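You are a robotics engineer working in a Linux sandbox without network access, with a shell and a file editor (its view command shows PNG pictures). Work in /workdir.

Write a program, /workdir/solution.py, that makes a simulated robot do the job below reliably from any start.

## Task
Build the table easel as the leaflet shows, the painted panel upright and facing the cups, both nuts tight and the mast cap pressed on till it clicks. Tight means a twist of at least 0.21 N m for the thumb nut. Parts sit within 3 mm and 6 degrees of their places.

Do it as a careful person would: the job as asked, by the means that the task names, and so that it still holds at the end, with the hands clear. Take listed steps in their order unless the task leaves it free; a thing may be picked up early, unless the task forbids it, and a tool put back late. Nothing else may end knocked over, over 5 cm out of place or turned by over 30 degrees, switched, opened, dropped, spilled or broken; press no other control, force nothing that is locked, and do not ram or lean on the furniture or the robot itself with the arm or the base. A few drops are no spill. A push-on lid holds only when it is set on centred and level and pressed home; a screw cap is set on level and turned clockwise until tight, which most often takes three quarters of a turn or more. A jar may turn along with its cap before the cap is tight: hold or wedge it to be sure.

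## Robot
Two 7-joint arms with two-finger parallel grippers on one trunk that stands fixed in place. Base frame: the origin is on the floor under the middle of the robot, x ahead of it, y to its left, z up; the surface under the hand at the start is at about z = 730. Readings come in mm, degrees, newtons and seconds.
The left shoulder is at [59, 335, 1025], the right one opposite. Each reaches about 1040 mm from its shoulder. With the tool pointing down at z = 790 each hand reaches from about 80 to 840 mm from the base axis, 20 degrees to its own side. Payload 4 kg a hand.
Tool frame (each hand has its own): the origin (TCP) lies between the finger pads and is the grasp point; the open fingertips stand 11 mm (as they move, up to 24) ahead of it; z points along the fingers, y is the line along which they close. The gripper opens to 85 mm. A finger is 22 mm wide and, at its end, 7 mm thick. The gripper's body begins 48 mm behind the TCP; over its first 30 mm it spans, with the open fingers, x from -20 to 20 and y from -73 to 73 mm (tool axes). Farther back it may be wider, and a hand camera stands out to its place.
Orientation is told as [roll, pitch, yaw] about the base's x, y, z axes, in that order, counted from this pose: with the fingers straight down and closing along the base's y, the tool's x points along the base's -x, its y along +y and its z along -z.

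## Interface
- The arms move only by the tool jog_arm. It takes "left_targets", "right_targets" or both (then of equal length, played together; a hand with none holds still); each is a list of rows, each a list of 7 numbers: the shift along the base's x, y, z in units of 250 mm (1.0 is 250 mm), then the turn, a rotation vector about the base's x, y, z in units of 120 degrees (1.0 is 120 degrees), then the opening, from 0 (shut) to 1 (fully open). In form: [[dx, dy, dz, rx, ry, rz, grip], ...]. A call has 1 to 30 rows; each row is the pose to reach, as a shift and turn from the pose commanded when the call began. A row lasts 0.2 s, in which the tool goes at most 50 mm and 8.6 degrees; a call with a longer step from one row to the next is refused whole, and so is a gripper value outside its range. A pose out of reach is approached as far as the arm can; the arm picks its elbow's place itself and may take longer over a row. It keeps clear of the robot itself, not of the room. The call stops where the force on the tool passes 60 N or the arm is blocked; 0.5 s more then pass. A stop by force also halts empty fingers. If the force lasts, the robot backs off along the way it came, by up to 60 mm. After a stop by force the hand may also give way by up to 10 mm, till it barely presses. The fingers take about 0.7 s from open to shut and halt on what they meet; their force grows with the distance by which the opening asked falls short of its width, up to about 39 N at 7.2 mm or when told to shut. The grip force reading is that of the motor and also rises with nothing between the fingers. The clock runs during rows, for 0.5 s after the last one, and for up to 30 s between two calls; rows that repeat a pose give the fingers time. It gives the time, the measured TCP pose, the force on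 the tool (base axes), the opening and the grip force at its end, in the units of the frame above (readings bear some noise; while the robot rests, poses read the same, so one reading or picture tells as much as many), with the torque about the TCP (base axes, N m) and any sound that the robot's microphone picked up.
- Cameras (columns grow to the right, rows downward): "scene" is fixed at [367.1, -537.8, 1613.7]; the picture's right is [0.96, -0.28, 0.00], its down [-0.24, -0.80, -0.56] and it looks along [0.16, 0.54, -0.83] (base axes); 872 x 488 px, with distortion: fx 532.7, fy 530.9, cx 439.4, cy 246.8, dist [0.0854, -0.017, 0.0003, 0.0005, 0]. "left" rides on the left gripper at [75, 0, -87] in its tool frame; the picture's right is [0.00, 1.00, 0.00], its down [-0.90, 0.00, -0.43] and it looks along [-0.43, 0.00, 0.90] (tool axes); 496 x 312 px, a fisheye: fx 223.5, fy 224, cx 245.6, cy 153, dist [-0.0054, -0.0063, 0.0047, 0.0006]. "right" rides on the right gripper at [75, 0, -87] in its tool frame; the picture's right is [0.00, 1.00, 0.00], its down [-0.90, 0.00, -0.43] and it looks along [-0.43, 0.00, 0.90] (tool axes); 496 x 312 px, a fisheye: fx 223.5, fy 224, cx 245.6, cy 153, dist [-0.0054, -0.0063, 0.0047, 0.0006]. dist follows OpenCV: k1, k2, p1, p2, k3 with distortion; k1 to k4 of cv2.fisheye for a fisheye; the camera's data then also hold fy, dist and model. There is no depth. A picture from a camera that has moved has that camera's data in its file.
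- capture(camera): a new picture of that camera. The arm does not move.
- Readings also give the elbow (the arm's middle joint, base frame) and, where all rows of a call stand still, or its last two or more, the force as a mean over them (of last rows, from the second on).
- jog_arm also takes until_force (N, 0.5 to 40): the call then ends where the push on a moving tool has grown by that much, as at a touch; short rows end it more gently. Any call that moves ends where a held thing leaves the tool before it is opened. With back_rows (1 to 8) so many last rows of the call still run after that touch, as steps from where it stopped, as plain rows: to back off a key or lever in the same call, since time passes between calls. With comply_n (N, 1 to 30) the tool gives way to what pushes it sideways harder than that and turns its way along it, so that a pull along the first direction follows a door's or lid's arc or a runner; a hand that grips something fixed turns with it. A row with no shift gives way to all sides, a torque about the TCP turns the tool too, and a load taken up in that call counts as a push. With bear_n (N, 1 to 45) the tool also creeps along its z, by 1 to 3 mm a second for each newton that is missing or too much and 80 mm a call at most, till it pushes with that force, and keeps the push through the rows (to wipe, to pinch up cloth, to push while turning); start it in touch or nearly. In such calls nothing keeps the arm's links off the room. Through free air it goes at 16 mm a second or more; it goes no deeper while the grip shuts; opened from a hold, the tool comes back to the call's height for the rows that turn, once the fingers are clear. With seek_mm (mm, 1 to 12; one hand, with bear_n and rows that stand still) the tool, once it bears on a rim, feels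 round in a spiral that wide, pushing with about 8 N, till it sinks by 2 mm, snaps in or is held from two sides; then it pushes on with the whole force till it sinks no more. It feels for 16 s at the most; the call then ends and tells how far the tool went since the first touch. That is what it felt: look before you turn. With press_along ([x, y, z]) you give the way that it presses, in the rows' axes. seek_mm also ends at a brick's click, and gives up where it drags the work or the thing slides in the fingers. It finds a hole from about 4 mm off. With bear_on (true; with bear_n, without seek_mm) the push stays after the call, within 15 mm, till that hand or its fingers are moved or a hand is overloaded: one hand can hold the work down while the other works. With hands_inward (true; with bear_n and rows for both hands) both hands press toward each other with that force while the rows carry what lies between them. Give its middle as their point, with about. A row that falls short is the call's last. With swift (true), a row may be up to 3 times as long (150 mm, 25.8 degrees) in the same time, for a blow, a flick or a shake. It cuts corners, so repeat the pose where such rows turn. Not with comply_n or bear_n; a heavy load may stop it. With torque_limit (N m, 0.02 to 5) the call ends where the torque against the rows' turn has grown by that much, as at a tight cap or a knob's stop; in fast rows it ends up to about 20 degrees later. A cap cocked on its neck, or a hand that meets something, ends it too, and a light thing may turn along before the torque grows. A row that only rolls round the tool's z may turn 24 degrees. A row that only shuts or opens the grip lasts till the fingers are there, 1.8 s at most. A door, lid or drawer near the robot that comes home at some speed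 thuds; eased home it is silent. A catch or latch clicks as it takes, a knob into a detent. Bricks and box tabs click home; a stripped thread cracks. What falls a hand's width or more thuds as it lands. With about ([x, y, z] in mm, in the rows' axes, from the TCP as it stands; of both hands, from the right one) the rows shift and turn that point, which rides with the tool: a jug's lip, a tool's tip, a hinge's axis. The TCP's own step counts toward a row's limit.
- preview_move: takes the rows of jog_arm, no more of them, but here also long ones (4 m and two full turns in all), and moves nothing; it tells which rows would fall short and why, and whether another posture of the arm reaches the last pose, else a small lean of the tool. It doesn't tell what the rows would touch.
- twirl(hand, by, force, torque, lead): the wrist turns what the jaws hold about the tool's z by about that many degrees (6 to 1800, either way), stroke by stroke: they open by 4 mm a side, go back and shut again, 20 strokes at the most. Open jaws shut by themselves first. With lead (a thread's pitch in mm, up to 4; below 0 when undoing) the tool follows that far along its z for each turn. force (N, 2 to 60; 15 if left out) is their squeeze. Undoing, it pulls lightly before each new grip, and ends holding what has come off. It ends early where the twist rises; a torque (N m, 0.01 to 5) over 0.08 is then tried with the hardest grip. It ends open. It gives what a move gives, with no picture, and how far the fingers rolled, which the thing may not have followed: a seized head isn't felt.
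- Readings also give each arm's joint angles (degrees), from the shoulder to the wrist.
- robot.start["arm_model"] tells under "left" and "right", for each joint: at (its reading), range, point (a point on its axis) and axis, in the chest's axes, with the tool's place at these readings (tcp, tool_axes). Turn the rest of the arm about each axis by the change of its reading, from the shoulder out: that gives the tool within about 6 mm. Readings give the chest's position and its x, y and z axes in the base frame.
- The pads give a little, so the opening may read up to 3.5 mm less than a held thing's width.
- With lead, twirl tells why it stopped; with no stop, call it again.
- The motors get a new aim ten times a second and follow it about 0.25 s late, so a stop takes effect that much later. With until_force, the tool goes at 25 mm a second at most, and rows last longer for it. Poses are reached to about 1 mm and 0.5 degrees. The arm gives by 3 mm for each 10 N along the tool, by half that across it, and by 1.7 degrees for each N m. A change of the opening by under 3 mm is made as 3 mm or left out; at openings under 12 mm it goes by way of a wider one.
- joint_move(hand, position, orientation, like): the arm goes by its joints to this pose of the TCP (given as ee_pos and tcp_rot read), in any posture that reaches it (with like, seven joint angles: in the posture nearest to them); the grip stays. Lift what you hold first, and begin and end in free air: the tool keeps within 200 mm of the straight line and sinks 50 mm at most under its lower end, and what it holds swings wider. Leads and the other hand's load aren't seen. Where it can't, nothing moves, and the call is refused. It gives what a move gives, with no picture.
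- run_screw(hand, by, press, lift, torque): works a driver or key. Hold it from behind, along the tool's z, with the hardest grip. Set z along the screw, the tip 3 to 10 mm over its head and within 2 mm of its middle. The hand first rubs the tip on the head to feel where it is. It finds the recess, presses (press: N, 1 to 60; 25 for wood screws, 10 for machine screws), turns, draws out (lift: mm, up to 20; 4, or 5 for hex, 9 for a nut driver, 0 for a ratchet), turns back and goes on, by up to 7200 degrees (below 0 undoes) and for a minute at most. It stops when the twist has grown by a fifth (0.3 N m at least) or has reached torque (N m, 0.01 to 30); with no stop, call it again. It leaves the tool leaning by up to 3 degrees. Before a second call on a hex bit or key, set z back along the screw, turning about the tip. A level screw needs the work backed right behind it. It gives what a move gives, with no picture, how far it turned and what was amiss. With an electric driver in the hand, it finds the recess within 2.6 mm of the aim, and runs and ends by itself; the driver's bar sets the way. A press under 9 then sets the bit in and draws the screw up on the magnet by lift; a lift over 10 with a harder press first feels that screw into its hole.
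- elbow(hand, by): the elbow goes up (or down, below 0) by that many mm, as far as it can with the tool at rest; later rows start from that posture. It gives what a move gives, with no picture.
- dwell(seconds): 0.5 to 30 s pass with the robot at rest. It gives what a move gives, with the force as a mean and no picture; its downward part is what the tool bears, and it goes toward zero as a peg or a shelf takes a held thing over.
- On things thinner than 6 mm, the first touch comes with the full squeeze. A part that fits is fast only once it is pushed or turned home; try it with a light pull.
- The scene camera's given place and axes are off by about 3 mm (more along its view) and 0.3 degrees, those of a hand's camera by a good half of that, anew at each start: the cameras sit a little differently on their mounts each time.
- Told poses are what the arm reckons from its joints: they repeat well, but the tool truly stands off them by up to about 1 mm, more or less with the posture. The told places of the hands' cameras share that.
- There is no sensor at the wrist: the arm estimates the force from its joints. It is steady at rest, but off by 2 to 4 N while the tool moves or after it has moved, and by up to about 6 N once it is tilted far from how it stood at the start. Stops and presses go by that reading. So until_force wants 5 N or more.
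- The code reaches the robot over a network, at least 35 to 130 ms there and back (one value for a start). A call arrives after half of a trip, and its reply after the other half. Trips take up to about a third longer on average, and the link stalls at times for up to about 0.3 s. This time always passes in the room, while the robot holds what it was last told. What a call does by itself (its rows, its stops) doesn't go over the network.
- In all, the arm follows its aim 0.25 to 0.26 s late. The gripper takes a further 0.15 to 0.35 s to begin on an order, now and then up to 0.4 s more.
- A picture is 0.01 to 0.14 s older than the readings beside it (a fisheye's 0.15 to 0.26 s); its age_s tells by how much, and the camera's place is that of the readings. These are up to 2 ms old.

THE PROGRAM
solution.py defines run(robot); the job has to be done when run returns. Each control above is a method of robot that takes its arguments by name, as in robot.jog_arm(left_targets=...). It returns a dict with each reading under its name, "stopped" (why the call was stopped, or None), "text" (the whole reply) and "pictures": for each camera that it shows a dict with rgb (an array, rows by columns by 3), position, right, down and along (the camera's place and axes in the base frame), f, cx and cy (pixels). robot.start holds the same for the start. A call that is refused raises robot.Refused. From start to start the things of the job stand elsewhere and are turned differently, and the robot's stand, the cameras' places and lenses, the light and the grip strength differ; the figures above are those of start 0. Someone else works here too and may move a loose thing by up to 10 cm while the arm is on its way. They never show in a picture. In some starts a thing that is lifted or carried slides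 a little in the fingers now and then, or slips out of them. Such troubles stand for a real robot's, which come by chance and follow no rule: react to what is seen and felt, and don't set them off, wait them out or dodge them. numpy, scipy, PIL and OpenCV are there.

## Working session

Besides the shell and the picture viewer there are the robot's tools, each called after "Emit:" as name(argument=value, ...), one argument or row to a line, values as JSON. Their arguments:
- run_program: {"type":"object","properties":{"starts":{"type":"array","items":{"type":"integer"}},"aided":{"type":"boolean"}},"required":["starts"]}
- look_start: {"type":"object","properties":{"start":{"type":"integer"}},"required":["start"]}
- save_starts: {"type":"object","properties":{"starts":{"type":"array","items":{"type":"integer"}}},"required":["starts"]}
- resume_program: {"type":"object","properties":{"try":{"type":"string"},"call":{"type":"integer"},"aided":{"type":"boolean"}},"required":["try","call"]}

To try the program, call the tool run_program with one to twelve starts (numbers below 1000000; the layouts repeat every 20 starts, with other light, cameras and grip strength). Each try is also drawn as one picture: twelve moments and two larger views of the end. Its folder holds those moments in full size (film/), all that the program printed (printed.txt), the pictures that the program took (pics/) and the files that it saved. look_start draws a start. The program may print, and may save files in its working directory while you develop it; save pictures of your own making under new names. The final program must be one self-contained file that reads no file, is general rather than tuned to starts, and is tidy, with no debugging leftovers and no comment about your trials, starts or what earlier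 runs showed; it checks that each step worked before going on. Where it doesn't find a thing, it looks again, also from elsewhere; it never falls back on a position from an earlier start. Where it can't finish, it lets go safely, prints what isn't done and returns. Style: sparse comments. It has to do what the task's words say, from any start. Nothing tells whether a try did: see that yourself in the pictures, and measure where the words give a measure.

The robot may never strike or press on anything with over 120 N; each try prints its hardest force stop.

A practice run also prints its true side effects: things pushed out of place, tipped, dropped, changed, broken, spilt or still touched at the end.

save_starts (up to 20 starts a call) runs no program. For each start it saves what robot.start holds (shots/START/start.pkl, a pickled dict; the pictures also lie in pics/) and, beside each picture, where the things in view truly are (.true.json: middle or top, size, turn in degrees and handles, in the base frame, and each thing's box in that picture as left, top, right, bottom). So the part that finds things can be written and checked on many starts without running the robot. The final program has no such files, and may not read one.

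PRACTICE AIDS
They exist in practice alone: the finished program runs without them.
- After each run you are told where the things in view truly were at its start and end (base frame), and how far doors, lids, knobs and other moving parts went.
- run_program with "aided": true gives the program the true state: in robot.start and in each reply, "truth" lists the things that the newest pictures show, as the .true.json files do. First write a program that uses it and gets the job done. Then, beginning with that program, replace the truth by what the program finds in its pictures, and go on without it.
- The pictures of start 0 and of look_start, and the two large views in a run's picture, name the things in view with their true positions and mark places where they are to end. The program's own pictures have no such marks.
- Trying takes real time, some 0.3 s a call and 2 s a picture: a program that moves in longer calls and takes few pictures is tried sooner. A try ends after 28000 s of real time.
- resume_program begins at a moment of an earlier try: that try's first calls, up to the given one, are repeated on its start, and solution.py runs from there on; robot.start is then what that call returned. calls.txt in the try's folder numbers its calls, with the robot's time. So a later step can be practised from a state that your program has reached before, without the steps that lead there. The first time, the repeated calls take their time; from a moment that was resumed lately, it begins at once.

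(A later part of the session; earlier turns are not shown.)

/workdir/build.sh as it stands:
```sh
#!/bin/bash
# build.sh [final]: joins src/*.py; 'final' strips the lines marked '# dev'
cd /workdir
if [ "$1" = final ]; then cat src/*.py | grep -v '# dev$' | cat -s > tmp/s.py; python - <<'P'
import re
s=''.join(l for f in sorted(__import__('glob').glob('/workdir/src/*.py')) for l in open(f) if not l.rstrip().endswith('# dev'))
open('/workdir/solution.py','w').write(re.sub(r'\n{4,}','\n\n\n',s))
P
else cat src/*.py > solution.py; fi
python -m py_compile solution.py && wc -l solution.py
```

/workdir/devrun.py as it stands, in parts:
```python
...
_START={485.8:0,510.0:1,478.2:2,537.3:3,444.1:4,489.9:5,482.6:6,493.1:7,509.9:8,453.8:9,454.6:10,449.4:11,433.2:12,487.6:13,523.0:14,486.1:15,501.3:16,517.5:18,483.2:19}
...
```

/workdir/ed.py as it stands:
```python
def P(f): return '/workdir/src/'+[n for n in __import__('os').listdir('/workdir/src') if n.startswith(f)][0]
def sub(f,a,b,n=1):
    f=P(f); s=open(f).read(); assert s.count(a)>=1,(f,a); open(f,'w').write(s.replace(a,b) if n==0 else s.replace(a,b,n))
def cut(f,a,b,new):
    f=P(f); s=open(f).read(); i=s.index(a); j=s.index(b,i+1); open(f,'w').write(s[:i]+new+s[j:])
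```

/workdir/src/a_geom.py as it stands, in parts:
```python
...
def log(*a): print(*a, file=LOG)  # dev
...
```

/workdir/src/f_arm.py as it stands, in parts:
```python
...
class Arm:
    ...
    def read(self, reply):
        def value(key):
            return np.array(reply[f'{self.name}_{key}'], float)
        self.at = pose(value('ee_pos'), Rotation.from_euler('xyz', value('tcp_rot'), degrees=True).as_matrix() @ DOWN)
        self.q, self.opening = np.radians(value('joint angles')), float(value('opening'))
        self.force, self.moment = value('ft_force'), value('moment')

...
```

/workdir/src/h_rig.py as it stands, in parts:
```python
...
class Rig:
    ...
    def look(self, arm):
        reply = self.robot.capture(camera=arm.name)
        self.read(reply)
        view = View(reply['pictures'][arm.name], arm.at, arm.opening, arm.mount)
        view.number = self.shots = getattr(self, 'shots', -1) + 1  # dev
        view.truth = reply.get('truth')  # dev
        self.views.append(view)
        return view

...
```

Emit:
run_program(
  starts=[0,1,2,4,5,7,8,9,11,13,14,16],
  aided=true,
)

```text
start 0: the program ran to its end; ended at 2 s after 2 calls; force stops 0; side effects: none; picture: runs/014_start0/film.png
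truly, at the start (base frame, mm): easel upright middle [602.0, 240.0, 752.0], turned -90.0 degrees; thick washer middle [465.0, -135.0, 752.0], turned -90.0 degrees; white water cup middle [576.0, -297.0, 759.0], turned 78.0 degrees; easel upright middle [602.0, 296.0, 752.0], turned -90.0 degrees; thick washer middle [465.0, -185.0, 752.0], turned -90.0 degrees; white water cup middle [789.0, -235.0, 747.0], turned -93.0 degrees; dark peg middle [553.0, -125.0, 750.0], turned -90.0 degrees; dark peg middle [553.0, -177.0, 750.0], turned -90.0 degrees; dark peg middle [537.0, -229.0, 750.0], turned -90.0 degrees; grooved ledge middle [474.0, 84.0, 757.0], turned -78.0 degrees; easel cross rail middle [590.0, 360.0, 753.0], turned 0.0 degrees; short mast middle [512.0, 427.0, 749.0], turned -90.0 degrees; painted panel middle [699.0, -245.0, 817.0], turned -90.0 degrees; panel clamp middle [618.0, 427.0, 753.0], turned -90.0 degrees; thumb nut middle [415.0, -255.0, 740.0], turned -131.0 degrees; thumb nut middle [510.0, -333.0, 749.0], turned 132.0 degrees
truly, at the end (base frame, mm): easel upright middle [602.0, 240.0, 752.0], turned -90.0 degrees; thick washer middle [465.0, -135.0, 752.0], turned -90.0 degrees; white water cup middle [576.0, -297.0, 759.0], turned 78.0 degrees; easel upright middle [602.0, 296.0, 752.0], turned -90.0 degrees; thick washer middle [465.0, -185.0, 752.0], turned -90.0 degrees; dark peg middle [553.0, -125.0, 750.0], turned -90.0 degrees; dark peg middle [553.0, -177.0, 750.0], turned -90.0 degrees; dark peg middle [537.0, -229.0, 750.0], turned -90.0 degrees; grooved ledge middle [474.0, 84.0, 757.0], turned -78.0 degrees; easel cross rail middle [590.0, 360.0, 753.0], turned 0.0 degrees; short mast middle [512.0, 427.0, 749.0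], turned -90.0 degrees; painted panel middle [699.0, -245.0, 817.0], turned -90.0 degrees; panel clamp middle [618.0, 427.0, 753.0], turned -90.0 degrees; thumb nut middle [415.0, -255.0, 740.0], turned -131.0 degrees; thumb nut middle [510.0, -333.0, 749.0], turned 132.0 degrees; easel base middle [625.0, 55.0, 755.0], turned -90.0 degrees
Not finished: crash

start 1: the program ran to its end; ended at 2 s after 2 calls; force stops 0; side effects: none; picture: runs/014_start1/film.png
truly, at the start (base frame, mm): easel upright middle [552.0, 240.0, 752.0], turned -90.0 degrees; thick washer middle [415.0, -135.0, 752.0], turned -90.0 degrees; white water cup middle [559.0, -340.0, 759.0], turned 136.0 degrees; easel upright middle [552.0, 296.0, 752.0], turned -90.0 degrees; thick washer middle [415.0, -185.0, 752.0], turned -90.0 degrees; white water cup middle [651.0, -141.0, 759.0], turned 17.0 degrees; dark peg middle [503.0, -125.0, 750.0], turned -90.0 degrees; dark peg middle [503.0, -177.0, 750.0], turned -90.0 degrees; dark peg middle [487.0, -229.0, 750.0], turned -90.0 degrees; grooved ledge middle [425.0, 55.0, 757.0], turned -90.0 degrees; easel cross rail middle [540.0, 360.0, 753.0], turned 0.0 degrees; short mast middle [462.0, 427.0, 749.0], turned -90.0 degrees; painted panel middle [648.0, -245.0, 817.0], turned -90.0 degrees; panel clamp middle [612.0, 495.0, 746.0], turned 111.0 degrees; thumb nut middle [454.0, -384.0, 742.0], turned -116.0 degrees; thumb nut middle [505.0, -270.0, 749.0], turned -13.0 degrees
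truly, at the end (base frame, mm): easel upright middle [552.0, 240.0, 752.0], turned -90.0 degrees; thick washer middle [415.0, -135.0, 752.0], turned -90.0 degrees; white water cup middle [559.0, -340.0, 759.0], turned 136.0 degrees; easel upright middle [552.0, 296.0, 752.0], turned -90.0 degrees; thick washer middle [415.0, -185.0, 752.0], turned -90.0 degrees; white water cup middle [651.0, -141.0, 759.0], turned 17.0 degrees; dark peg middle [503.0, -125.0, 750.0], turned -90.0 degrees; dark peg middle [503.0, -177.0, 750.0], turned -90.0 degrees; dark peg middle [487.0, -229.0, 750.0], turned -90.0 degrees; grooved ledge middle [425.0, 55.0, 757.0], turned -90.0 degrees; easel cross rail middle [540.0, 360.0, 753.0], turned 0.0 degrees; short mast middle [462.0, 427.0, 749.0], turned -90.0 degrees; painted panel middle [648.0, -245.0, 817.0], turned -90.0 degrees; panel clamp middle [612.0, 495.0, 746.0], turned 111.0 degrees; thumb nut middle [454.0, -384.0, 742.0], turned -116.0 degrees; thumb nut middle [505.0, -270.0, 749.0], turned -13.0 degrees
Not finished: crash

start 2: the program ran to its end; ended at 2 s after 2 calls; force stops 0; side effects: none; picture: runs/014_start2/film.png
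truly, at the start (base frame, mm): easel upright middle [552.0, 340.0, 752.0], turned -90.0 degrees; thick washer middle [415.0, -35.0, 752.0], turned -90.0 degrees; white water cup middle [443.0, -240.0, 759.0], turned -175.0 degrees; easel upright middle [552.0, 396.0, 752.0], turned -90.0 degrees; thick washer middle [415.0, -85.0, 752.0], turned -90.0 degrees; white water cup middle [745.0, 255.0, 749.0], turned -94.0 degrees; dark peg middle [503.0, -25.0, 750.0], turned -90.0 degrees; dark peg middle [503.0, -77.0, 750.0], turned -90.0 degrees; dark peg middle [487.0, -129.0, 750.0], turned -90.0 degrees; grooved ledge middle [425.0, 155.0, 757.0], turned -90.0 degrees; easel cross rail middle [466.0, 600.0, 746.0], turned 0.0 degrees; short mast middle [462.0, 527.0, 749.0], turned -90.0 degrees; painted panel middle [648.0, -145.0, 817.0], turned -90.0 degrees; panel clamp middle [558.0, 497.0, 753.0], turned -38.0 degrees; thumb nut middle [547.0, -150.0, 749.0], turned 75.0 degrees; thumb nut middle [384.0, -209.0, 749.0], turned 111.0 degrees
truly, at the end (base frame, mm): easel upright middle [552.0, 340.0, 752.0], turned -90.0 degrees; thick washer middle [415.0, -35.0, 752.0], turned -90.0 degrees; white water cup middle [443.0, -240.0, 759.0], turned -175.0 degrees; easel upright middle [552.0, 396.0, 752.0], turned -90.0 degrees; thick washer middle [415.0, -85.0, 752.0], turned -90.0 degrees; white water cup middle [745.0, 255.0, 749.0], turned -94.0 degrees; dark peg middle [503.0, -25.0, 750.0], turned -90.0 degrees; dark peg middle [503.0, -77.0, 750.0], turned -90.0 degrees; dark peg middle [487.0, -129.0, 750.0], turned -90.0 degrees; grooved ledge middle [425.0, 155.0, 757.0], turned -90.0 degrees; easel cross rail middle [466.0, 600.0, 746.0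], turned 0.0 degrees; short mast middle [462.0, 527.0, 749.0], turned -90.0 degrees; painted panel middle [648.0, -145.0, 817.0], turned -90.0 degrees; panel clamp middle [558.0, 497.0, 753.0], turned -38.0 degrees; thumb nut middle [547.0, -150.0, 749.0], turned 75.0 degrees; thumb nut middle [384.0, -209.0, 749.0], turned 111.0 degrees
Not finished: crash

start 4: the program ran to its end; ended at 2 s after 2 calls; force stops 0; side effects: none; picture: runs/014_start4/film.png
truly, at the start (base frame, mm): easel upright middle [452.0, 140.0, 752.0], turned -90.0 degrees; thick washer middle [315.0, -235.0, 752.0], turned -90.0 degrees; white water cup middle [364.0, -457.0, 759.0], turned 58.0 degrees; easel upright middle [452.0, 196.0, 752.0], turned -90.0 degrees; thick washer middle [315.0, -285.0, 752.0], turned -90.0 degrees; white water cup middle [551.0, -243.0, 759.0], turned -47.0 degrees; dark peg middle [403.0, -225.0, 750.0], turned -90.0 degrees; dark peg middle [403.0, -277.0, 750.0], turned -90.0 degrees; dark peg middle [387.0, -329.0, 750.0], turned -90.0 degrees; grooved ledge middle [277.0, -17.0, 757.0], turned -83.0 degrees; easel cross rail middle [395.0, 260.0, 753.0], turned -172.0 degrees; short mast middle [362.0, 327.0, 749.0], turned -90.0 degrees; painted panel middle [548.0, -345.0, 817.0], turned -90.0 degrees; panel clamp middle [527.0, 368.0, 749.0], turned 51.0 degrees; thumb nut middle [483.0, -208.0, 749.0], turned 128.0 degrees; thumb nut middle [462.0, -418.0, 749.0], turned 12.0 degrees
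truly, at the end (base frame, mm): easel upright middle [452.0, 140.0, 752.0], turned -90.0 degrees; thick washer middle [315.0, -235.0, 752.0], turned -90.0 degrees; white water cup middle [364.0, -457.0, 759.0], turned 58.0 degrees; easel upright middle [452.0, 196.0, 752.0], turned -90.0 degrees; thick washer middle [315.0, -285.0, 752.0], turned -90.0 degrees; white water cup middle [551.0, -243.0, 759.0], turned -47.0 degrees; dark peg middle [403.0, -225.0, 750.0], turned -90.0 degrees; dark peg middle [403.0, -277.0, 750.0], turned -90.0 degrees; dark peg middle [387.0, -329.0, 750.0], turned -90.0 degrees; grooved ledge middle [277.0, -17.0, 757.0], turned -83.0 degrees; easel cross rail middle [395.0, 260.0, 753.0], turned -172.0 degrees; short mast middle [362.0, 327.0, 749.0], turned -90.0 degrees; painted panel middle [548.0, -345.0, 817.0], turned -90.0 degrees; panel clamp middle [527.0, 368.0, 749.0], turned 51.0 degrees; thumb nut middle [483.0, -208.0, 749.0], turned 128.0 degrees; thumb nut middle [462.0, -418.0, 749.0], turned 12.0 degrees
Not finished: crash

start 5: the program ran to its end; ended at 2 s after 2 calls; force stops 0; side effects: none; picture: runs/014_start5/film.png
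truly, at the start (base frame, mm): easel upright middle [502.0, 240.0, 752.0], turned -90.0 degrees; thick washer middle [365.0, -135.0, 752.0], turned -90.0 degrees; white water cup middle [490.0, -325.0, 759.0], turned -26.0 degrees; easel upright middle [502.0, 296.0, 752.0], turned -90.0 degrees; thick washer middle [365.0, -185.0, 752.0], turned -90.0 degrees; white water cup middle [547.0, -257.0, 759.0], turned 149.0 degrees; dark peg middle [453.0, -125.0, 750.0], turned -90.0 degrees; dark peg middle [453.0, -177.0, 750.0], turned -90.0 degrees; dark peg middle [437.0, -229.0, 750.0], turned -90.0 degrees; grooved ledge middle [375.0, 55.0, 757.0], turned -90.0 degrees; easel cross rail middle [623.0, 451.0, 753.0], turned -47.0 degrees; short mast middle [412.0, 427.0, 749.0], turned -90.0 degrees; painted panel middle [598.0, -245.0, 817.0], turned -90.0 degrees; panel clamp middle [472.0, 484.0, 749.0], turned -79.0 degrees; thumb nut middle [314.0, -119.0, 740.0], turned 74.0 degrees; thumb nut middle [413.0, -353.0, 749.0], turned 153.0 degrees
truly, at the end (base frame, mm): easel upright middle [502.0, 240.0, 752.0], turned -90.0 degrees; thick washer middle [365.0, -135.0, 752.0], turned -90.0 degrees; white water cup middle [490.0, -325.0, 759.0], turned -26.0 degrees; easel upright middle [502.0, 296.0, 752.0], turned -90.0 degrees; thick washer middle [365.0, -185.0, 752.0], turned -90.0 degrees; white water cup middle [547.0, -257.0, 759.0], turned 149.0 degrees; dark peg middle [453.0, -125.0, 750.0], turned -90.0 degrees; dark peg middle [453.0, -177.0, 750.0], turned -90.0 degrees; dark peg middle [437.0, -229.0, 750.0], turned -90.0 degrees; grooved ledge middle [375.0, 55.0, 757.0], turned -90.0 degrees; easel cross rail middle [623.0, 451.0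, 753.0], turned -47.0 degrees; short mast middle [412.0, 427.0, 749.0], turned -90.0 degrees; painted panel middle [598.0, -245.0, 817.0], turned -90.0 degrees; panel clamp middle [472.0, 484.0, 749.0], turned -79.0 degrees; thumb nut middle [314.0, -119.0, 740.0], turned 74.0 degrees; thumb nut middle [413.0, -353.0, 749.0], turned 153.0 degrees
Not finished: crash

start 7: the program ran to its end; ended at 2 s after 2 calls; force stops 0; side effects: none; picture: runs/014_start7/film.png
truly, at the start (base frame, mm): easel upright middle [602.0, 290.0, 752.0], turned -90.0 degrees; thick washer middle [465.0, -85.0, 752.0], turned -90.0 degrees; white water cup middle [430.0, -291.0, 759.0], turned -88.0 degrees; easel upright middle [602.0, 346.0, 752.0], turned -90.0 degrees; thick washer middle [465.0, -135.0, 752.0], turned -90.0 degrees; white water cup middle [689.0, -304.0, 759.0], turned 99.0 degrees; dark peg middle [553.0, -75.0, 750.0], turned -90.0 degrees; dark peg middle [553.0, -127.0, 750.0], turned -90.0 degrees; dark peg middle [537.0, -179.0, 750.0], turned -90.0 degrees; grooved ledge middle [475.0, 105.0, 757.0], turned -90.0 degrees; easel cross rail middle [590.0, 410.0, 753.0], turned 0.0 degrees; short mast middle [512.0, 477.0, 749.0], turned -90.0 degrees; painted panel middle [698.0, -195.0, 817.0], turned -90.0 degrees; panel clamp middle [648.0, 507.0, 752.0], turned -145.0 degrees; thumb nut middle [539.0, -338.0, 744.0], turned 177.0 degrees; thumb nut middle [633.0, -249.0, 749.0], turned 78.0 degrees
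truly, at the end (base frame, mm): easel upright middle [602.0, 290.0, 752.0], turned -90.0 degrees; thick washer middle [465.0, -85.0, 752.0], turned -90.0 degrees; white water cup middle [430.0, -291.0, 759.0], turned -88.0 degrees; easel upright middle [602.0, 346.0, 752.0], turned -90.0 degrees; thick washer middle [465.0, -135.0, 752.0], turned -90.0 degrees; white water cup middle [689.0, -304.0, 759.0], turned 99.0 degrees; dark peg middle [553.0, -75.0, 750.0], turned -90.0 degrees; dark peg middle [553.0, -127.0, 750.0], turned -90.0 degrees; dark peg middle [537.0, -179.0, 750.0], turned -90.0 degrees; grooved ledge middle [475.0, 105.0, 757.0], turned -90.0 degrees; easel cross rail middle [590.0, 410.0, 753.0], turned 0.0 degrees; short mast middle [512.0, 477.0, 749.0], turned -90.0 degrees; painted panel middle [698.0, -195.0, 817.0], turned -90.0 degrees; panel clamp middle [648.0, 507.0, 752.0], turned -145.0 degrees; thumb nut middle [539.0, -338.0, 744.0], turned 177.0 degrees; thumb nut middle [633.0, -249.0, 749.0], turned 78.0 degrees
Not finished: crash

start 8: the program ran to its end; ended at 2 s after 2 calls; force stops 0; side effects: none; picture: runs/014_start8/film.png
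truly, at the start (base frame, mm): easel upright middle [502.0, 190.0, 752.0], turned -90.0 degrees; thick washer middle [365.0, -185.0, 752.0], turned -90.0 degrees; white water cup middle [529.0, -286.0, 759.0], turned -130.0 degrees; easel upright middle [502.0, 246.0, 752.0], turned -90.0 degrees; thick washer middle [365.0, -235.0, 752.0], turned -90.0 degrees; white water cup middle [641.0, 8.0, 759.0], turned -177.0 degrees; dark peg middle [453.0, -175.0, 750.0], turned -90.0 degrees; dark peg middle [453.0, -227.0, 750.0], turned -90.0 degrees; dark peg middle [437.0, -279.0, 750.0], turned -90.0 degrees; grooved ledge middle [361.0, -45.0, 757.0], turned 95.0 degrees; easel cross rail middle [429.0, 324.0, 753.0], turned -6.0 degrees; short mast middle [412.0, 377.0, 749.0], turned -90.0 degrees; painted panel middle [598.0, -295.0, 817.0], turned -90.0 degrees; panel clamp middle [507.0, 442.0, 747.0], turned 61.0 degrees; thumb nut middle [480.0, -349.0, 749.0], turned 179.0 degrees; thumb nut middle [489.0, -416.0, 749.0], turned 137.0 degrees
truly, at the end (base frame, mm): easel upright middle [502.0, 190.0, 752.0], turned -90.0 degrees; thick washer middle [365.0, -185.0, 752.0], turned -90.0 degrees; white water cup middle [529.0, -286.0, 759.0], turned -130.0 degrees; easel upright middle [502.0, 246.0, 752.0], turned -90.0 degrees; thick washer middle [365.0, -235.0, 752.0], turned -90.0 degrees; white water cup middle [641.0, 8.0, 759.0], turned -177.0 degrees; dark peg middle [453.0, -175.0, 750.0], turned -90.0 degrees; dark peg middle [453.0, -227.0, 750.0], turned -90.0 degrees; dark peg middle [437.0, -279.0, 750.0], turned -90.0 degrees; grooved ledge middle [361.0, -45.0, 757.0], turned 95.0 degrees; easel cross rail middle [429.0, 324.0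, 753.0], turned -6.0 degrees; short mast middle [412.0, 377.0, 749.0], turned -90.0 degrees; painted panel middle [598.0, -295.0, 817.0], turned -90.0 degrees; panel clamp middle [507.0, 442.0, 747.0], turned 61.0 degrees; thumb nut middle [480.0, -349.0, 749.0], turned 179.0 degrees; thumb nut middle [489.0, -416.0, 749.0], turned 137.0 degrees
Not finished: crash

start 9: the program ran to its end; ended at 2 s after 2 calls; force stops 0; side effects: none; picture: runs/014_start9/film.png
truly, at the start (base frame, mm): easel upright middle [602.0, 340.0, 752.0], turned -90.0 degrees; thick washer middle [465.0, -35.0, 752.0], turned -90.0 degrees; white water cup middle [619.0, -315.0, 749.0], turned -5.0 degrees; easel upright middle [602.0, 396.0, 752.0], turned -90.0 degrees; thick washer middle [465.0, -85.0, 752.0], turned -90.0 degrees; white water cup middle [780.0, 41.0, 752.0], turned -86.0 degrees; dark peg middle [553.0, -25.0, 750.0], turned -90.0 degrees; dark peg middle [553.0, -77.0, 750.0], turned -90.0 degrees; dark peg middle [537.0, -129.0, 750.0], turned -90.0 degrees; grooved ledge middle [475.0, 155.0, 757.0], turned -90.0 degrees; easel cross rail middle [590.0, 460.0, 753.0], turned 0.0 degrees; short mast middle [512.0, 527.0, 749.0], turned -90.0 degrees; painted panel middle [698.0, -145.0, 817.0], turned -90.0 degrees; panel clamp middle [602.0, 583.0, 747.0], turned -24.0 degrees; thumb nut middle [541.0, -269.0, 749.0], turned 71.0 degrees; thumb nut middle [506.0, -189.0, 749.0], turned -64.0 degrees
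truly, at the end (base frame, mm): easel upright middle [602.0, 340.0, 752.0], turned -90.0 degrees; thick washer middle [465.0, -35.0, 752.0], turned -90.0 degrees; white water cup middle [619.0, -315.0, 749.0], turned -5.0 degrees; easel upright middle [602.0, 396.0, 752.0], turned -90.0 degrees; thick washer middle [465.0, -85.0, 752.0], turned -90.0 degrees; white water cup middle [780.0, 41.0, 752.0], turned -86.0 degrees; dark peg middle [553.0, -25.0, 750.0], turned -90.0 degrees; dark peg middle [553.0, -77.0, 750.0], turned -90.0 degrees; dark peg middle [537.0, -129.0, 750.0], turned -90.0 degrees; grooved ledge middle [475.0, 155.0, 757.0], turned -90.0 degrees; easel cross rail middle [590.0, 460.0, 753.0], turned 0.0 degrees; short mast middle [512.0, 527.0, 749.0], turned -90.0 degrees; painted panel middle [698.0, -145.0, 817.0], turned -90.0 degrees; panel clamp middle [602.0, 583.0, 747.0], turned -24.0 degrees; thumb nut middle [541.0, -269.0, 749.0], turned 71.0 degrees; thumb nut middle [506.0, -189.0, 749.0], turned -64.0 degrees
Not finished: crash

start 11: the program ran to its end; ended at 2 s after 2 calls; force stops 0; side effects: none; picture: runs/014_start11/film.png
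truly, at the start (base frame, mm): easel upright middle [502.0, 190.0, 752.0], turned -90.0 degrees; thick washer middle [365.0, -185.0, 752.0], turned -90.0 degrees; white water cup middle [365.0, -318.0, 759.0], turned -75.0 degrees; easel upright middle [502.0, 246.0, 752.0], turned -90.0 degrees; thick washer middle [365.0, -235.0, 752.0], turned -90.0 degrees; white water cup middle [639.0, -165.0, 759.0], turned 152.0 degrees; dark peg middle [453.0, -175.0, 750.0], turned -90.0 degrees; dark peg middle [453.0, -227.0, 750.0], turned -90.0 degrees; dark peg middle [437.0, -279.0, 750.0], turned -90.0 degrees; grooved ledge middle [375.0, 5.0, 757.0], turned -90.0 degrees; easel cross rail middle [402.0, 457.0, 743.0], turned 177.0 degrees; short mast middle [412.0, 377.0, 749.0], turned -90.0 degrees; painted panel middle [599.0, -295.0, 817.0], turned -90.0 degrees; panel clamp middle [620.0, 347.0, 749.0], turned -39.0 degrees; thumb nut middle [316.0, -135.0, 742.0], turned -93.0 degrees; thumb nut middle [500.0, -439.0, 744.0], turned 178.0 degrees
truly, at the end (base frame, mm): easel upright middle [502.0, 190.0, 752.0], turned -90.0 degrees; thick washer middle [365.0, -185.0, 752.0], turned -90.0 degrees; white water cup middle [365.0, -318.0, 759.0], turned -75.0 degrees; easel upright middle [502.0, 246.0, 752.0], turned -90.0 degrees; thick washer middle [365.0, -235.0, 752.0], turned -90.0 degrees; white water cup middle [639.0, -165.0, 759.0], turned 152.0 degrees; dark peg middle [453.0, -175.0, 750.0], turned -90.0 degrees; dark peg middle [453.0, -227.0, 750.0], turned -90.0 degrees; dark peg middle [437.0, -279.0, 750.0], turned -90.0 degrees; grooved ledge middle [375.0, 5.0, 757.0], turned -90.0 degrees; easel cross rail middle [402.0, 457.0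, 743.0], turned 177.0 degrees; short mast middle [412.0, 377.0, 749.0], turned -90.0 degrees; painted panel middle [599.0, -295.0, 817.0], turned -90.0 degrees; panel clamp middle [620.0, 347.0, 749.0], turned -39.0 degrees; thumb nut middle [316.0, -135.0, 742.0], turned -93.0 degrees; thumb nut middle [500.0, -439.0, 744.0], turned 178.0 degrees
Not finished: crash

start 13: the program ran to its end; ended at 2 s after 2 calls; force stops 0; side effects: none; picture: runs/014_start13/film.png
truly, at the start (base frame, mm): easel upright middle [602.0, 290.0, 752.0], turned -90.0 degrees; thick washer middle [465.0, -85.0, 752.0], turned -90.0 degrees; white water cup middle [570.0, -321.0, 759.0], turned 31.0 degrees; easel upright middle [602.0, 346.0, 752.0], turned -90.0 degrees; thick washer middle [465.0, -135.0, 752.0], turned -90.0 degrees; white water cup middle [688.0, -85.0, 759.0], turned 178.0 degrees; dark peg middle [553.0, -75.0, 750.0], turned -90.0 degrees; dark peg middle [553.0, -127.0, 750.0], turned -90.0 degrees; dark peg middle [537.0, -179.0, 750.0], turned -90.0 degrees; grooved ledge middle [480.0, 139.0, 757.0], turned 97.0 degrees; easel cross rail middle [658.0, 432.0, 753.0], turned 4.0 degrees; short mast middle [512.0, 477.0, 749.0], turned -90.0 degrees; painted panel middle [698.0, -195.0, 817.0], turned -90.0 degrees; panel clamp middle [706.0, 536.0, 744.0], turned 176.0 degrees; thumb nut middle [507.0, -311.0, 749.0], turned 72.0 degrees; thumb nut middle [428.0, -267.0, 749.0], turned 116.0 degrees
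truly, at the end (base frame, mm): easel upright middle [602.0, 290.0, 752.0], turned -90.0 degrees; thick washer middle [465.0, -85.0, 752.0], turned -90.0 degrees; white water cup middle [570.0, -321.0, 759.0], turned 31.0 degrees; easel upright middle [602.0, 346.0, 752.0], turned -90.0 degrees; thick washer middle [465.0, -135.0, 752.0], turned -90.0 degrees; white water cup middle [688.0, -85.0, 759.0], turned 178.0 degrees; dark peg middle [553.0, -75.0, 750.0], turned -90.0 degrees; dark peg middle [553.0, -127.0, 750.0], turned -90.0 degrees; dark peg middle [537.0, -179.0, 750.0], turned -90.0 degrees; grooved ledge middle [480.0, 139.0, 757.0], turned 97.0 degrees; easel cross rail middle [658.0, 432.0, 753.0], turned 4.0 degrees; short mast middle [512.0, 477.0, 749.0], turned -90.0 degrees; painted panel middle [698.0, -195.0, 817.0], turned -90.0 degrees; panel clamp middle [706.0, 536.0, 744.0], turned 176.0 degrees; thumb nut middle [507.0, -311.0, 749.0], turned 72.0 degrees; thumb nut middle [428.0, -267.0, 749.0], turned 116.0 degrees
Not finished: crash

start 14: the program ran to its end; ended at 2 s after 2 calls; force stops 0; side effects: none; picture: runs/014_start14/film.png
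truly, at the start (base frame, mm): easel upright middle [652.0, 190.0, 752.0], turned -90.0 degrees; thick washer middle [515.0, -185.0, 752.0], turned -90.0 degrees; white water cup middle [608.0, -441.0, 753.0], turned 86.0 degrees; easel upright middle [652.0, 246.0, 752.0], turned -90.0 degrees; thick washer middle [515.0, -235.0, 752.0], turned -90.0 degrees; white water cup middle [842.0, -274.0, 747.0], turned 164.0 degrees; dark peg middle [603.0, -175.0, 750.0], turned -90.0 degrees; dark peg middle [603.0, -227.0, 750.0], turned -90.0 degrees; dark peg middle [587.0, -279.0, 750.0], turned -90.0 degrees; grooved ledge middle [485.0, 17.0, 757.0], turned -92.0 degrees; easel cross rail middle [544.0, 339.0, 753.0], turned 179.0 degrees; short mast middle [562.0, 377.0, 749.0], turned -90.0 degrees; painted panel middle [748.0, -295.0, 817.0], turned -90.0 degrees; panel clamp middle [762.0, 448.0, 743.0], turned -11.0 degrees; thumb nut middle [690.0, -270.0, 749.0], turned 146.0 degrees; thumb nut middle [466.0, -432.0, 740.0], turned 106.0 degrees
truly, at the end (base frame, mm): easel upright middle [652.0, 190.0, 752.0], turned -90.0 degrees; thick washer middle [515.0, -185.0, 752.0], turned -90.0 degrees; white water cup middle [608.0, -441.0, 753.0], turned 86.0 degrees; easel upright middle [652.0, 246.0, 752.0], turned -90.0 degrees; thick washer middle [515.0, -235.0, 752.0], turned -90.0 degrees; white water cup middle [842.0, -274.0, 747.0], turned 164.0 degrees; dark peg middle [603.0, -175.0, 750.0], turned -90.0 degrees; dark peg middle [603.0, -227.0, 750.0], turned -90.0 degrees; dark peg middle [587.0, -279.0, 750.0], turned -90.0 degrees; grooved ledge middle [485.0, 17.0, 757.0], turned -92.0 degrees; easel cross rail middle [544.0, 339.0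, 753.0], turned 179.0 degrees; short mast middle [562.0, 377.0, 749.0], turned -90.0 degrees; painted panel middle [748.0, -295.0, 817.0], turned -90.0 degrees; panel clamp middle [762.0, 448.0, 743.0], turned -11.0 degrees; thumb nut middle [690.0, -270.0, 749.0], turned 146.0 degrees; thumb nut middle [466.0, -432.0, 740.0], turned 106.0 degrees
Not finished: crash

start 16: the program ran to its end; ended at 2 s after 2 calls; force stops 0; side effects: none; picture: runs/014_start16/film.png
truly, at the start (base frame, mm): easel upright middle [652.0, 290.0, 752.0], turned -90.0 degrees; thick washer middle [515.0, -85.0, 752.0], turned -90.0 degrees; white water cup middle [569.0, -315.0, 759.0], turned 161.0 degrees; easel upright middle [652.0, 346.0, 752.0], turned -90.0 degrees; thick washer middle [515.0, -135.0, 752.0], turned -90.0 degrees; white water cup middle [845.0, -66.0, 749.0], turned -87.0 degrees; dark peg middle [603.0, -75.0, 750.0], turned -90.0 degrees; dark peg middle [603.0, -127.0, 750.0], turned -90.0 degrees; dark peg middle [587.0, -179.0, 750.0], turned -90.0 degrees; grooved ledge middle [498.0, 121.0, 757.0], turned -70.0 degrees; easel cross rail middle [640.0, 410.0, 753.0], turned 0.0 degrees; short mast middle [562.0, 477.0, 749.0], turned -90.0 degrees; painted panel middle [749.0, -195.0, 817.0], turned -90.0 degrees; panel clamp middle [686.0, 491.0, 753.0], turned 83.0 degrees; thumb nut middle [500.0, -179.0, 749.0], turned 31.0 degrees; thumb nut middle [659.0, -238.0, 749.0], turned 131.0 degrees
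truly, at the end (base frame, mm): easel upright middle [652.0, 290.0, 752.0], turned -90.0 degrees; thick washer middle [515.0, -85.0, 752.0], turned -90.0 degrees; white water cup middle [569.0, -315.0, 759.0], turned 161.0 degrees; easel upright middle [652.0, 346.0, 752.0], turned -90.0 degrees; thick washer middle [515.0, -135.0, 752.0], turned -90.0 degrees; white water cup middle [845.0, -66.0, 749.0], turned -87.0 degrees; dark peg middle [603.0, -75.0, 750.0], turned -90.0 degrees; dark peg middle [603.0, -127.0, 750.0], turned -90.0 degrees; dark peg middle [587.0, -179.0, 750.0], turned -90.0 degrees; grooved ledge middle [498.0, 121.0, 757.0], turned -70.0 degrees; easel cross rail middle [640.0, 410.0, 753.0], turned 0.0 degrees; short mast middle [562.0, 477.0, 749.0], turned -90.0 degrees; painted panel middle [749.0, -195.0, 817.0], turned -90.0 degrees; panel clamp middle [686.0, 491.0, 753.0], turned 83.0 degrees; thumb nut middle [500.0, -179.0, 749.0], turned 31.0 degrees; thumb nut middle [659.0, -238.0, 749.0], turned 131.0 degrees
Not finished: crash
```

```bash
cd /workdir && cat runs/014_start1/log.txt; ls runs/014_start1; cat runs/014_start1/calls.txt
```

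```text
start 1
mat 0.82 [540.  55. 736.]
   miss [ 0.28 -0.94 -0.73  0.1  -0.1  -0.03]
Traceback (most recent call last):
  File "<string>", line 25, in _build
  File "solution.py", line 1956, in build
    self.survey()
    ~~~~~~~~~~~^^
  File "solution.py", line 1413, in survey
    self.look(arm)
    ~~~~~~~~~^^^^^
  File "solution.py", line 1350, in look
    self.read(reply)
    ~~~~~~~~~^^^^^^^
  File "solution.py", line 1238, in read
    arm.read(reply)
    ~~~~~~~~^^^^^^^
  File "solution.py", line 975, in read
    self.at = pose(value('ee_pos'), Rotation.from_euler('xyz', value('tcp_rot'), degrees=True).as_matrix() @ DOWN)
                   ~~~~~^^^^^^^^^^
  File "solution.py", line 974, in value
    return np.array(reply[f'{self.name}_{key}'], float)
                    ~~~~~^^^^^^^^^^^^^^^^^^^^^^
KeyError: 'left_ee_pos'

FAILED crash
calls.txt
film
film.png
log.txt
pics
printed.txt
solution.py
1 1.6 s jog_arm
2 1.8 s capture
```

```bash
cd /workdir && cat exhelp.py; grep -n "capture\|truth" ex3.py ex2.py | head -20; ls runs/014_start1/pics
```

```text
LOG=open('log.txt','w',buffering=1)
def log(*a): print(*a,file=LOG)
def Ry(a): return Rot.from_euler('y',a,degrees=True).as_matrix()
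def Rx(a): return Rot.from_euler('x',a,degrees=True).as_matrix()
def Rz(a): return Rot.from_euler('z',a,degrees=True).as_matrix()
class Bot:
    def __init__(s, robot):
        s.r = robot; s.last = dict(robot.start); s.pics=[]
        s.grip = {h:(0.0 if s.last[h+'_grasp_force']>5 else min(1,s.last[h+'_opening']/85)) for h in ('left','right')}
        s.cmd={h:s.pose(h) for h in ('left','right')}
    def upd(s, o):
        s.last.update(o); return o
    def pose(s, h):
        return np.array(s.last[h+'_ee_pos']), rpy2R(s.last[h+'_tcp_rot'])
    def sync(s,h): s.cmd[h]=s.pose(h)
    def rel(s,h,d,n=1,rv=(0,0,0),hold=0,**kw):
        rows=[[float(x) for x in list(np.array(d)*(i+1)/n/250)+list(np.array(rv)*(i+1)/n/120)+[s.grip[h]]] for i in range(n)]
        o=s.upd(s.r.jog_arm(**{h+'_targets': rows+rows[-1:]*hold}, **kw))
        p,R=s.cmd[h]; s.cmd[h]=(p+d,Rot.from_rotvec(np.array(rv,float),degrees=True).as_matrix()@R)
        if o['stopped'] or 'out of reach' in o['text'] or 'bear_n' in kw or 'comply_n' in kw or 'about' in kw: s.sync(h)
        if o['stopped']: log('STOP',o['stopped'][12:70])
        elif not kw and np.linalg.norm(d)>20:
            e=s.pose(h)[0]-s.cmd[h][0]; r=Rot.from_matrix(s.pose(h)[1]@s.cmd[h][1].T).magnitude()
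            if np.linalg.norm(e)>1.3 or r>0.007: s.sync(h)
        return o
    def move(s, h, p=None, R=None, g=None, step=45, **kw):
        p0, Rc = s.cmd[h]
        p = p0 if p is None else np.array(p, float); R = Rc if R is None else R
        if g is not None: s.grip[h] = g/85
        rv = Rot.from_matrix(R@Rc.T).as_rotvec(degrees=True); d = p-p0
        n = int(max(1, np.ceil(np.linalg.norm(d)/step), np.ceil(np.linalg.norm(rv)/8)))
        o=s.rel(h,d,n,rv,**kw)
        if np.linalg.norm(s.pose(h)[0]-p)>4 and not kw: log('SHORT of %s'%p,s.pose(h)[0])
        return o
    def cap(s, cam):
        o = s.upd(s.r.capture(camera=cam)); c = dict(o['pictures'][cam]); 
        c['hands']={h:(*s.pose(h),s.last[h+'_opening']) for h in ('left','right')}; c['cam']=cam; c['truth']=o.get('truth')
        s.pics.append(c); log('pic',len(s.pics)-1); return c
    def say(s, tag, h):
        o=s.last; ex=[l[:160] for l in o['text'].split('\n') if not l.startswith(('left_','right_','chest','t:','left joints','right joints','stopped'))]
        log(tag,'t',o['t'],o[h+'_ee_pos'],o[h+'_tcp_rot'],'F',o[h+'_ft_force'],'M',o[h+'_moment'],'op',o[h+'_opening'],o[h+'_grasp_force'],*ex)
    def jaw(s,h,w):
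        s.grip[h]=w/85; return s.rel(h,[0,0,0],1,hold=1)
    def truth(s,*names):
        log('  ',[(t['name'],t['centre'],t['yaw'],t['tilt']) for t in s.last.get('truth',[]) if any(n in t['name'] for n in names)])
    def save(s): pickle.dump(s.pics, open('pics.pkl','wb'))
ex3.py:18:        c=dict(o['pictures'][h]); c['hands']={k:(s.at(k)[:3,3],s.at(k)[:3,:3],s.last[k+'_opening']) for k in('left','right')}; c['cam']=h; c['truth']=o.get('truth'); s.pics.append(c)
ex3.py:20:        o=s.r.capture(camera=h); s.last.update(o); s.keep(h,o)
ex3.py:24:    b=B(robot); T=robot.start['truth']
ex2.py:19:    b.truth('upright')
ex2.py:34:    b = Bot(robot); T=robot.start['truth']
ex2.py:68:        b.jaw(h,42); b.rel(h,np.array([0,0,80]),2); b.truth('rail','upright')
ex2.py:72:        to(b,h,O+[610,-35,961],5); b.jaw(h,38); b.rel(h,np.array([0,0,50]),2); b.cap(h); b.truth('washer')
ex2.py:75:        b.move(h,P+[0,0,250]); b.move(h,O+[610,-35,1000]); b.move(h,O+[610,-35,984]); b.cap(h); b.truth('nut')
ex2.py:76:        to(b,h,O+[610,-35,960],5); b.cap(h); b.truth('nut')
ex2.py:79:                o=b.upd(robot.twirl(hand=h,by=[360,720,1080,1080][i],force=20,torque=0.3,lead=1.0)); b.say('twirl',h); log(o['stopped']); b.cap(h); b.truth('nut','upright')
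ex2.py:92:                b.cap(h); b.truth('nut'); b.jaw(h,0); b.say('shut',h)
ex2.py:94:        b.rel(h,np.array([0,0,60]),2); b.cap(h); b.truth('nut','upright')
000_left.json
000_left.png
000_right.json
000_right.png
000_scene.json
000_scene.png
002_left.json
002_left.png
```

```bash
cd /workdir && python - <<'E'
from ed import *
sub('h',"""        reply = self.robot.capture(camera=arm.name)
        self.read(reply)
""","""        reply = self.robot.capture(camera=arm.name)
""")
E
cat > trial.py <<'E'
exec(open('/workdir/devrun.py').read(), globals())
n=_START.get(round(robot.start['left_ee_pos'][0],1))
log('start',n)
if n in (14,4,7,9): globals()['SKIP']=('ledge','panel')
E
./build.sh
```

```text
1982 solution.py
```

Emit:
run_program(
  starts=[1,7],
  aided=true,
)

```text
start 1: the program ran to its end; ended at 376 s after 287 calls; force stops 0; side effects: easel ledge is still touched; picture: runs/015_start1/film.png
truly, at the start (base frame, mm): easel upright middle [552.0, 240.0, 752.0], turned -90.0 degrees; thick washer middle [415.0, -135.0, 752.0], turned -90.0 degrees; white water cup middle [559.0, -340.0, 759.0], turned 136.0 degrees; easel upright middle [552.0, 296.0, 752.0], turned -90.0 degrees; thick washer middle [415.0, -185.0, 752.0], turned -90.0 degrees; white water cup middle [651.0, -141.0, 759.0], turned 17.0 degrees; dark peg middle [503.0, -125.0, 750.0], turned -90.0 degrees; dark peg middle [503.0, -177.0, 750.0], turned -90.0 degrees; dark peg middle [487.0, -229.0, 750.0], turned -90.0 degrees; grooved ledge middle [425.0, 55.0, 757.0], turned -90.0 degrees; easel cross rail middle [540.0, 360.0, 753.0], turned 0.0 degrees; short mast middle [462.0, 427.0, 749.0], turned -90.0 degrees; painted panel middle [648.0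, -245.0, 817.0], turned -90.0 degrees; panel clamp middle [612.0, 495.0, 746.0], turned 111.0 degrees; thumb nut middle [454.0, -384.0, 742.0], turned -116.0 degrees; thumb nut middle [505.0, -270.0, 749.0], turned -13.0 degrees
truly, at the end (base frame, mm): easel upright middle [610.0, -34.0, 850.0], turned -90.0 degrees; thick washer middle [415.0, -135.0, 752.0], turned -90.0 degrees; white water cup middle [559.0, -340.0, 759.0], turned 136.0 degrees; easel upright middle [610.0, 146.0, 850.0], turned -90.0 degrees; thick washer middle [415.0, -185.0, 752.0], turned -90.0 degrees; white water cup middle [651.0, -141.0, 759.0], turned 17.0 degrees; dark peg middle [607.0, -34.0, 800.0], turned -91.0 degrees; dark peg middle [607.0, 145.0, 800.0], turned -90.0 degrees; dark peg middle [487.0, -230.0, 750.0], turned -93.0 degrees; grooved ledge middle [604.0, 56.0, 933.0], turned -90.0 degrees; easel cross rail middle [540.0, 360.0, 753.0], turned 0.0 degrees; painted panel middle [647.0, -245.0, 817.0], turned -90.0 degrees; panel clamp middle [612.0, 497.0, 746.0], turned 110.0 degrees; thumb nut middle [454.0, -384.0, 742.0], turned -112.0 degrees; thumb nut middle [505.0, -270.0, 749.0], turned -13.0 degrees; easel base middle [575.0, 55.0, 755.0], turned -90.0 degrees
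Not finished: the ledge does not go in

start 7: the program ran to its end; ended at 713 s after 406 calls; force stops 0; side effects: easel mast is still touched; picture: runs/015_start7/film.png
truly, at the start (base frame, mm): easel upright middle [602.0, 290.0, 752.0], turned -90.0 degrees; thick washer middle [465.0, -85.0, 752.0], turned -90.0 degrees; white water cup middle [430.0, -291.0, 759.0], turned -88.0 degrees; easel upright middle [602.0, 346.0, 752.0], turned -90.0 degrees; thick washer middle [465.0, -135.0, 752.0], turned -90.0 degrees; white water cup middle [689.0, -304.0, 759.0], turned 99.0 degrees; dark peg middle [553.0, -75.0, 750.0], turned -90.0 degrees; dark peg middle [553.0, -127.0, 750.0], turned -90.0 degrees; dark peg middle [537.0, -179.0, 750.0], turned -90.0 degrees; grooved ledge middle [475.0, 105.0, 757.0], turned -90.0 degrees; easel cross rail middle [590.0, 410.0, 753.0], turned 0.0 degrees; short mast middle [512.0, 477.0, 749.0], turned -90.0 degrees; painted panel middle [698.0, -195.0, 817.0], turned -90.0 degrees; panel clamp middle [648.0, 507.0, 752.0], turned -145.0 degrees; thumb nut middle [539.0, -338.0, 744.0], turned 177.0 degrees; thumb nut middle [633.0, -249.0, 749.0], turned 78.0 degrees
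truly, at the end (base frame, mm): easel upright middle [660.0, 15.0, 850.0], turned -93.0 degrees; white water cup middle [430.0, -291.0, 759.0], turned -87.0 degrees; easel upright middle [661.0, 195.0, 850.0], turned -93.0 degrees; white water cup middle [689.0, -304.0, 759.0], turned 99.0 degrees; dark peg middle [656.0, 15.0, 800.0], turned -92.0 degrees; dark peg middle [655.0, 195.0, 800.0], turned -93.0 degrees; dark peg middle [537.0, -180.0, 750.0], turned -93.0 degrees; grooved ledge middle [475.0, 105.0, 757.0], turned -90.0 degrees; easel cross rail middle [661.0, 105.0, 925.0], turned -90.0 degrees; short mast middle [665.0, 101.0, 983.0], turned -90.0 degrees; painted panel middle [697.0, -195.0, 817.0], turned -90.0 degrees; panel clamp middle [649.0, 508.0, 752.0], turned -144.0 degrees; thumb nut middle [661.0, 195.0, 947.0], turned -28.0 degrees; thumb nut middle [661.0, 15.0, 947.0], turned 84.0 degrees; mast cap middle [528.0, 599.0, 741.0], turned 13.0 degrees; easel base middle [625.0, 105.0, 755.0], turned -90.0 degrees
Not finished: the mast does not go in
```

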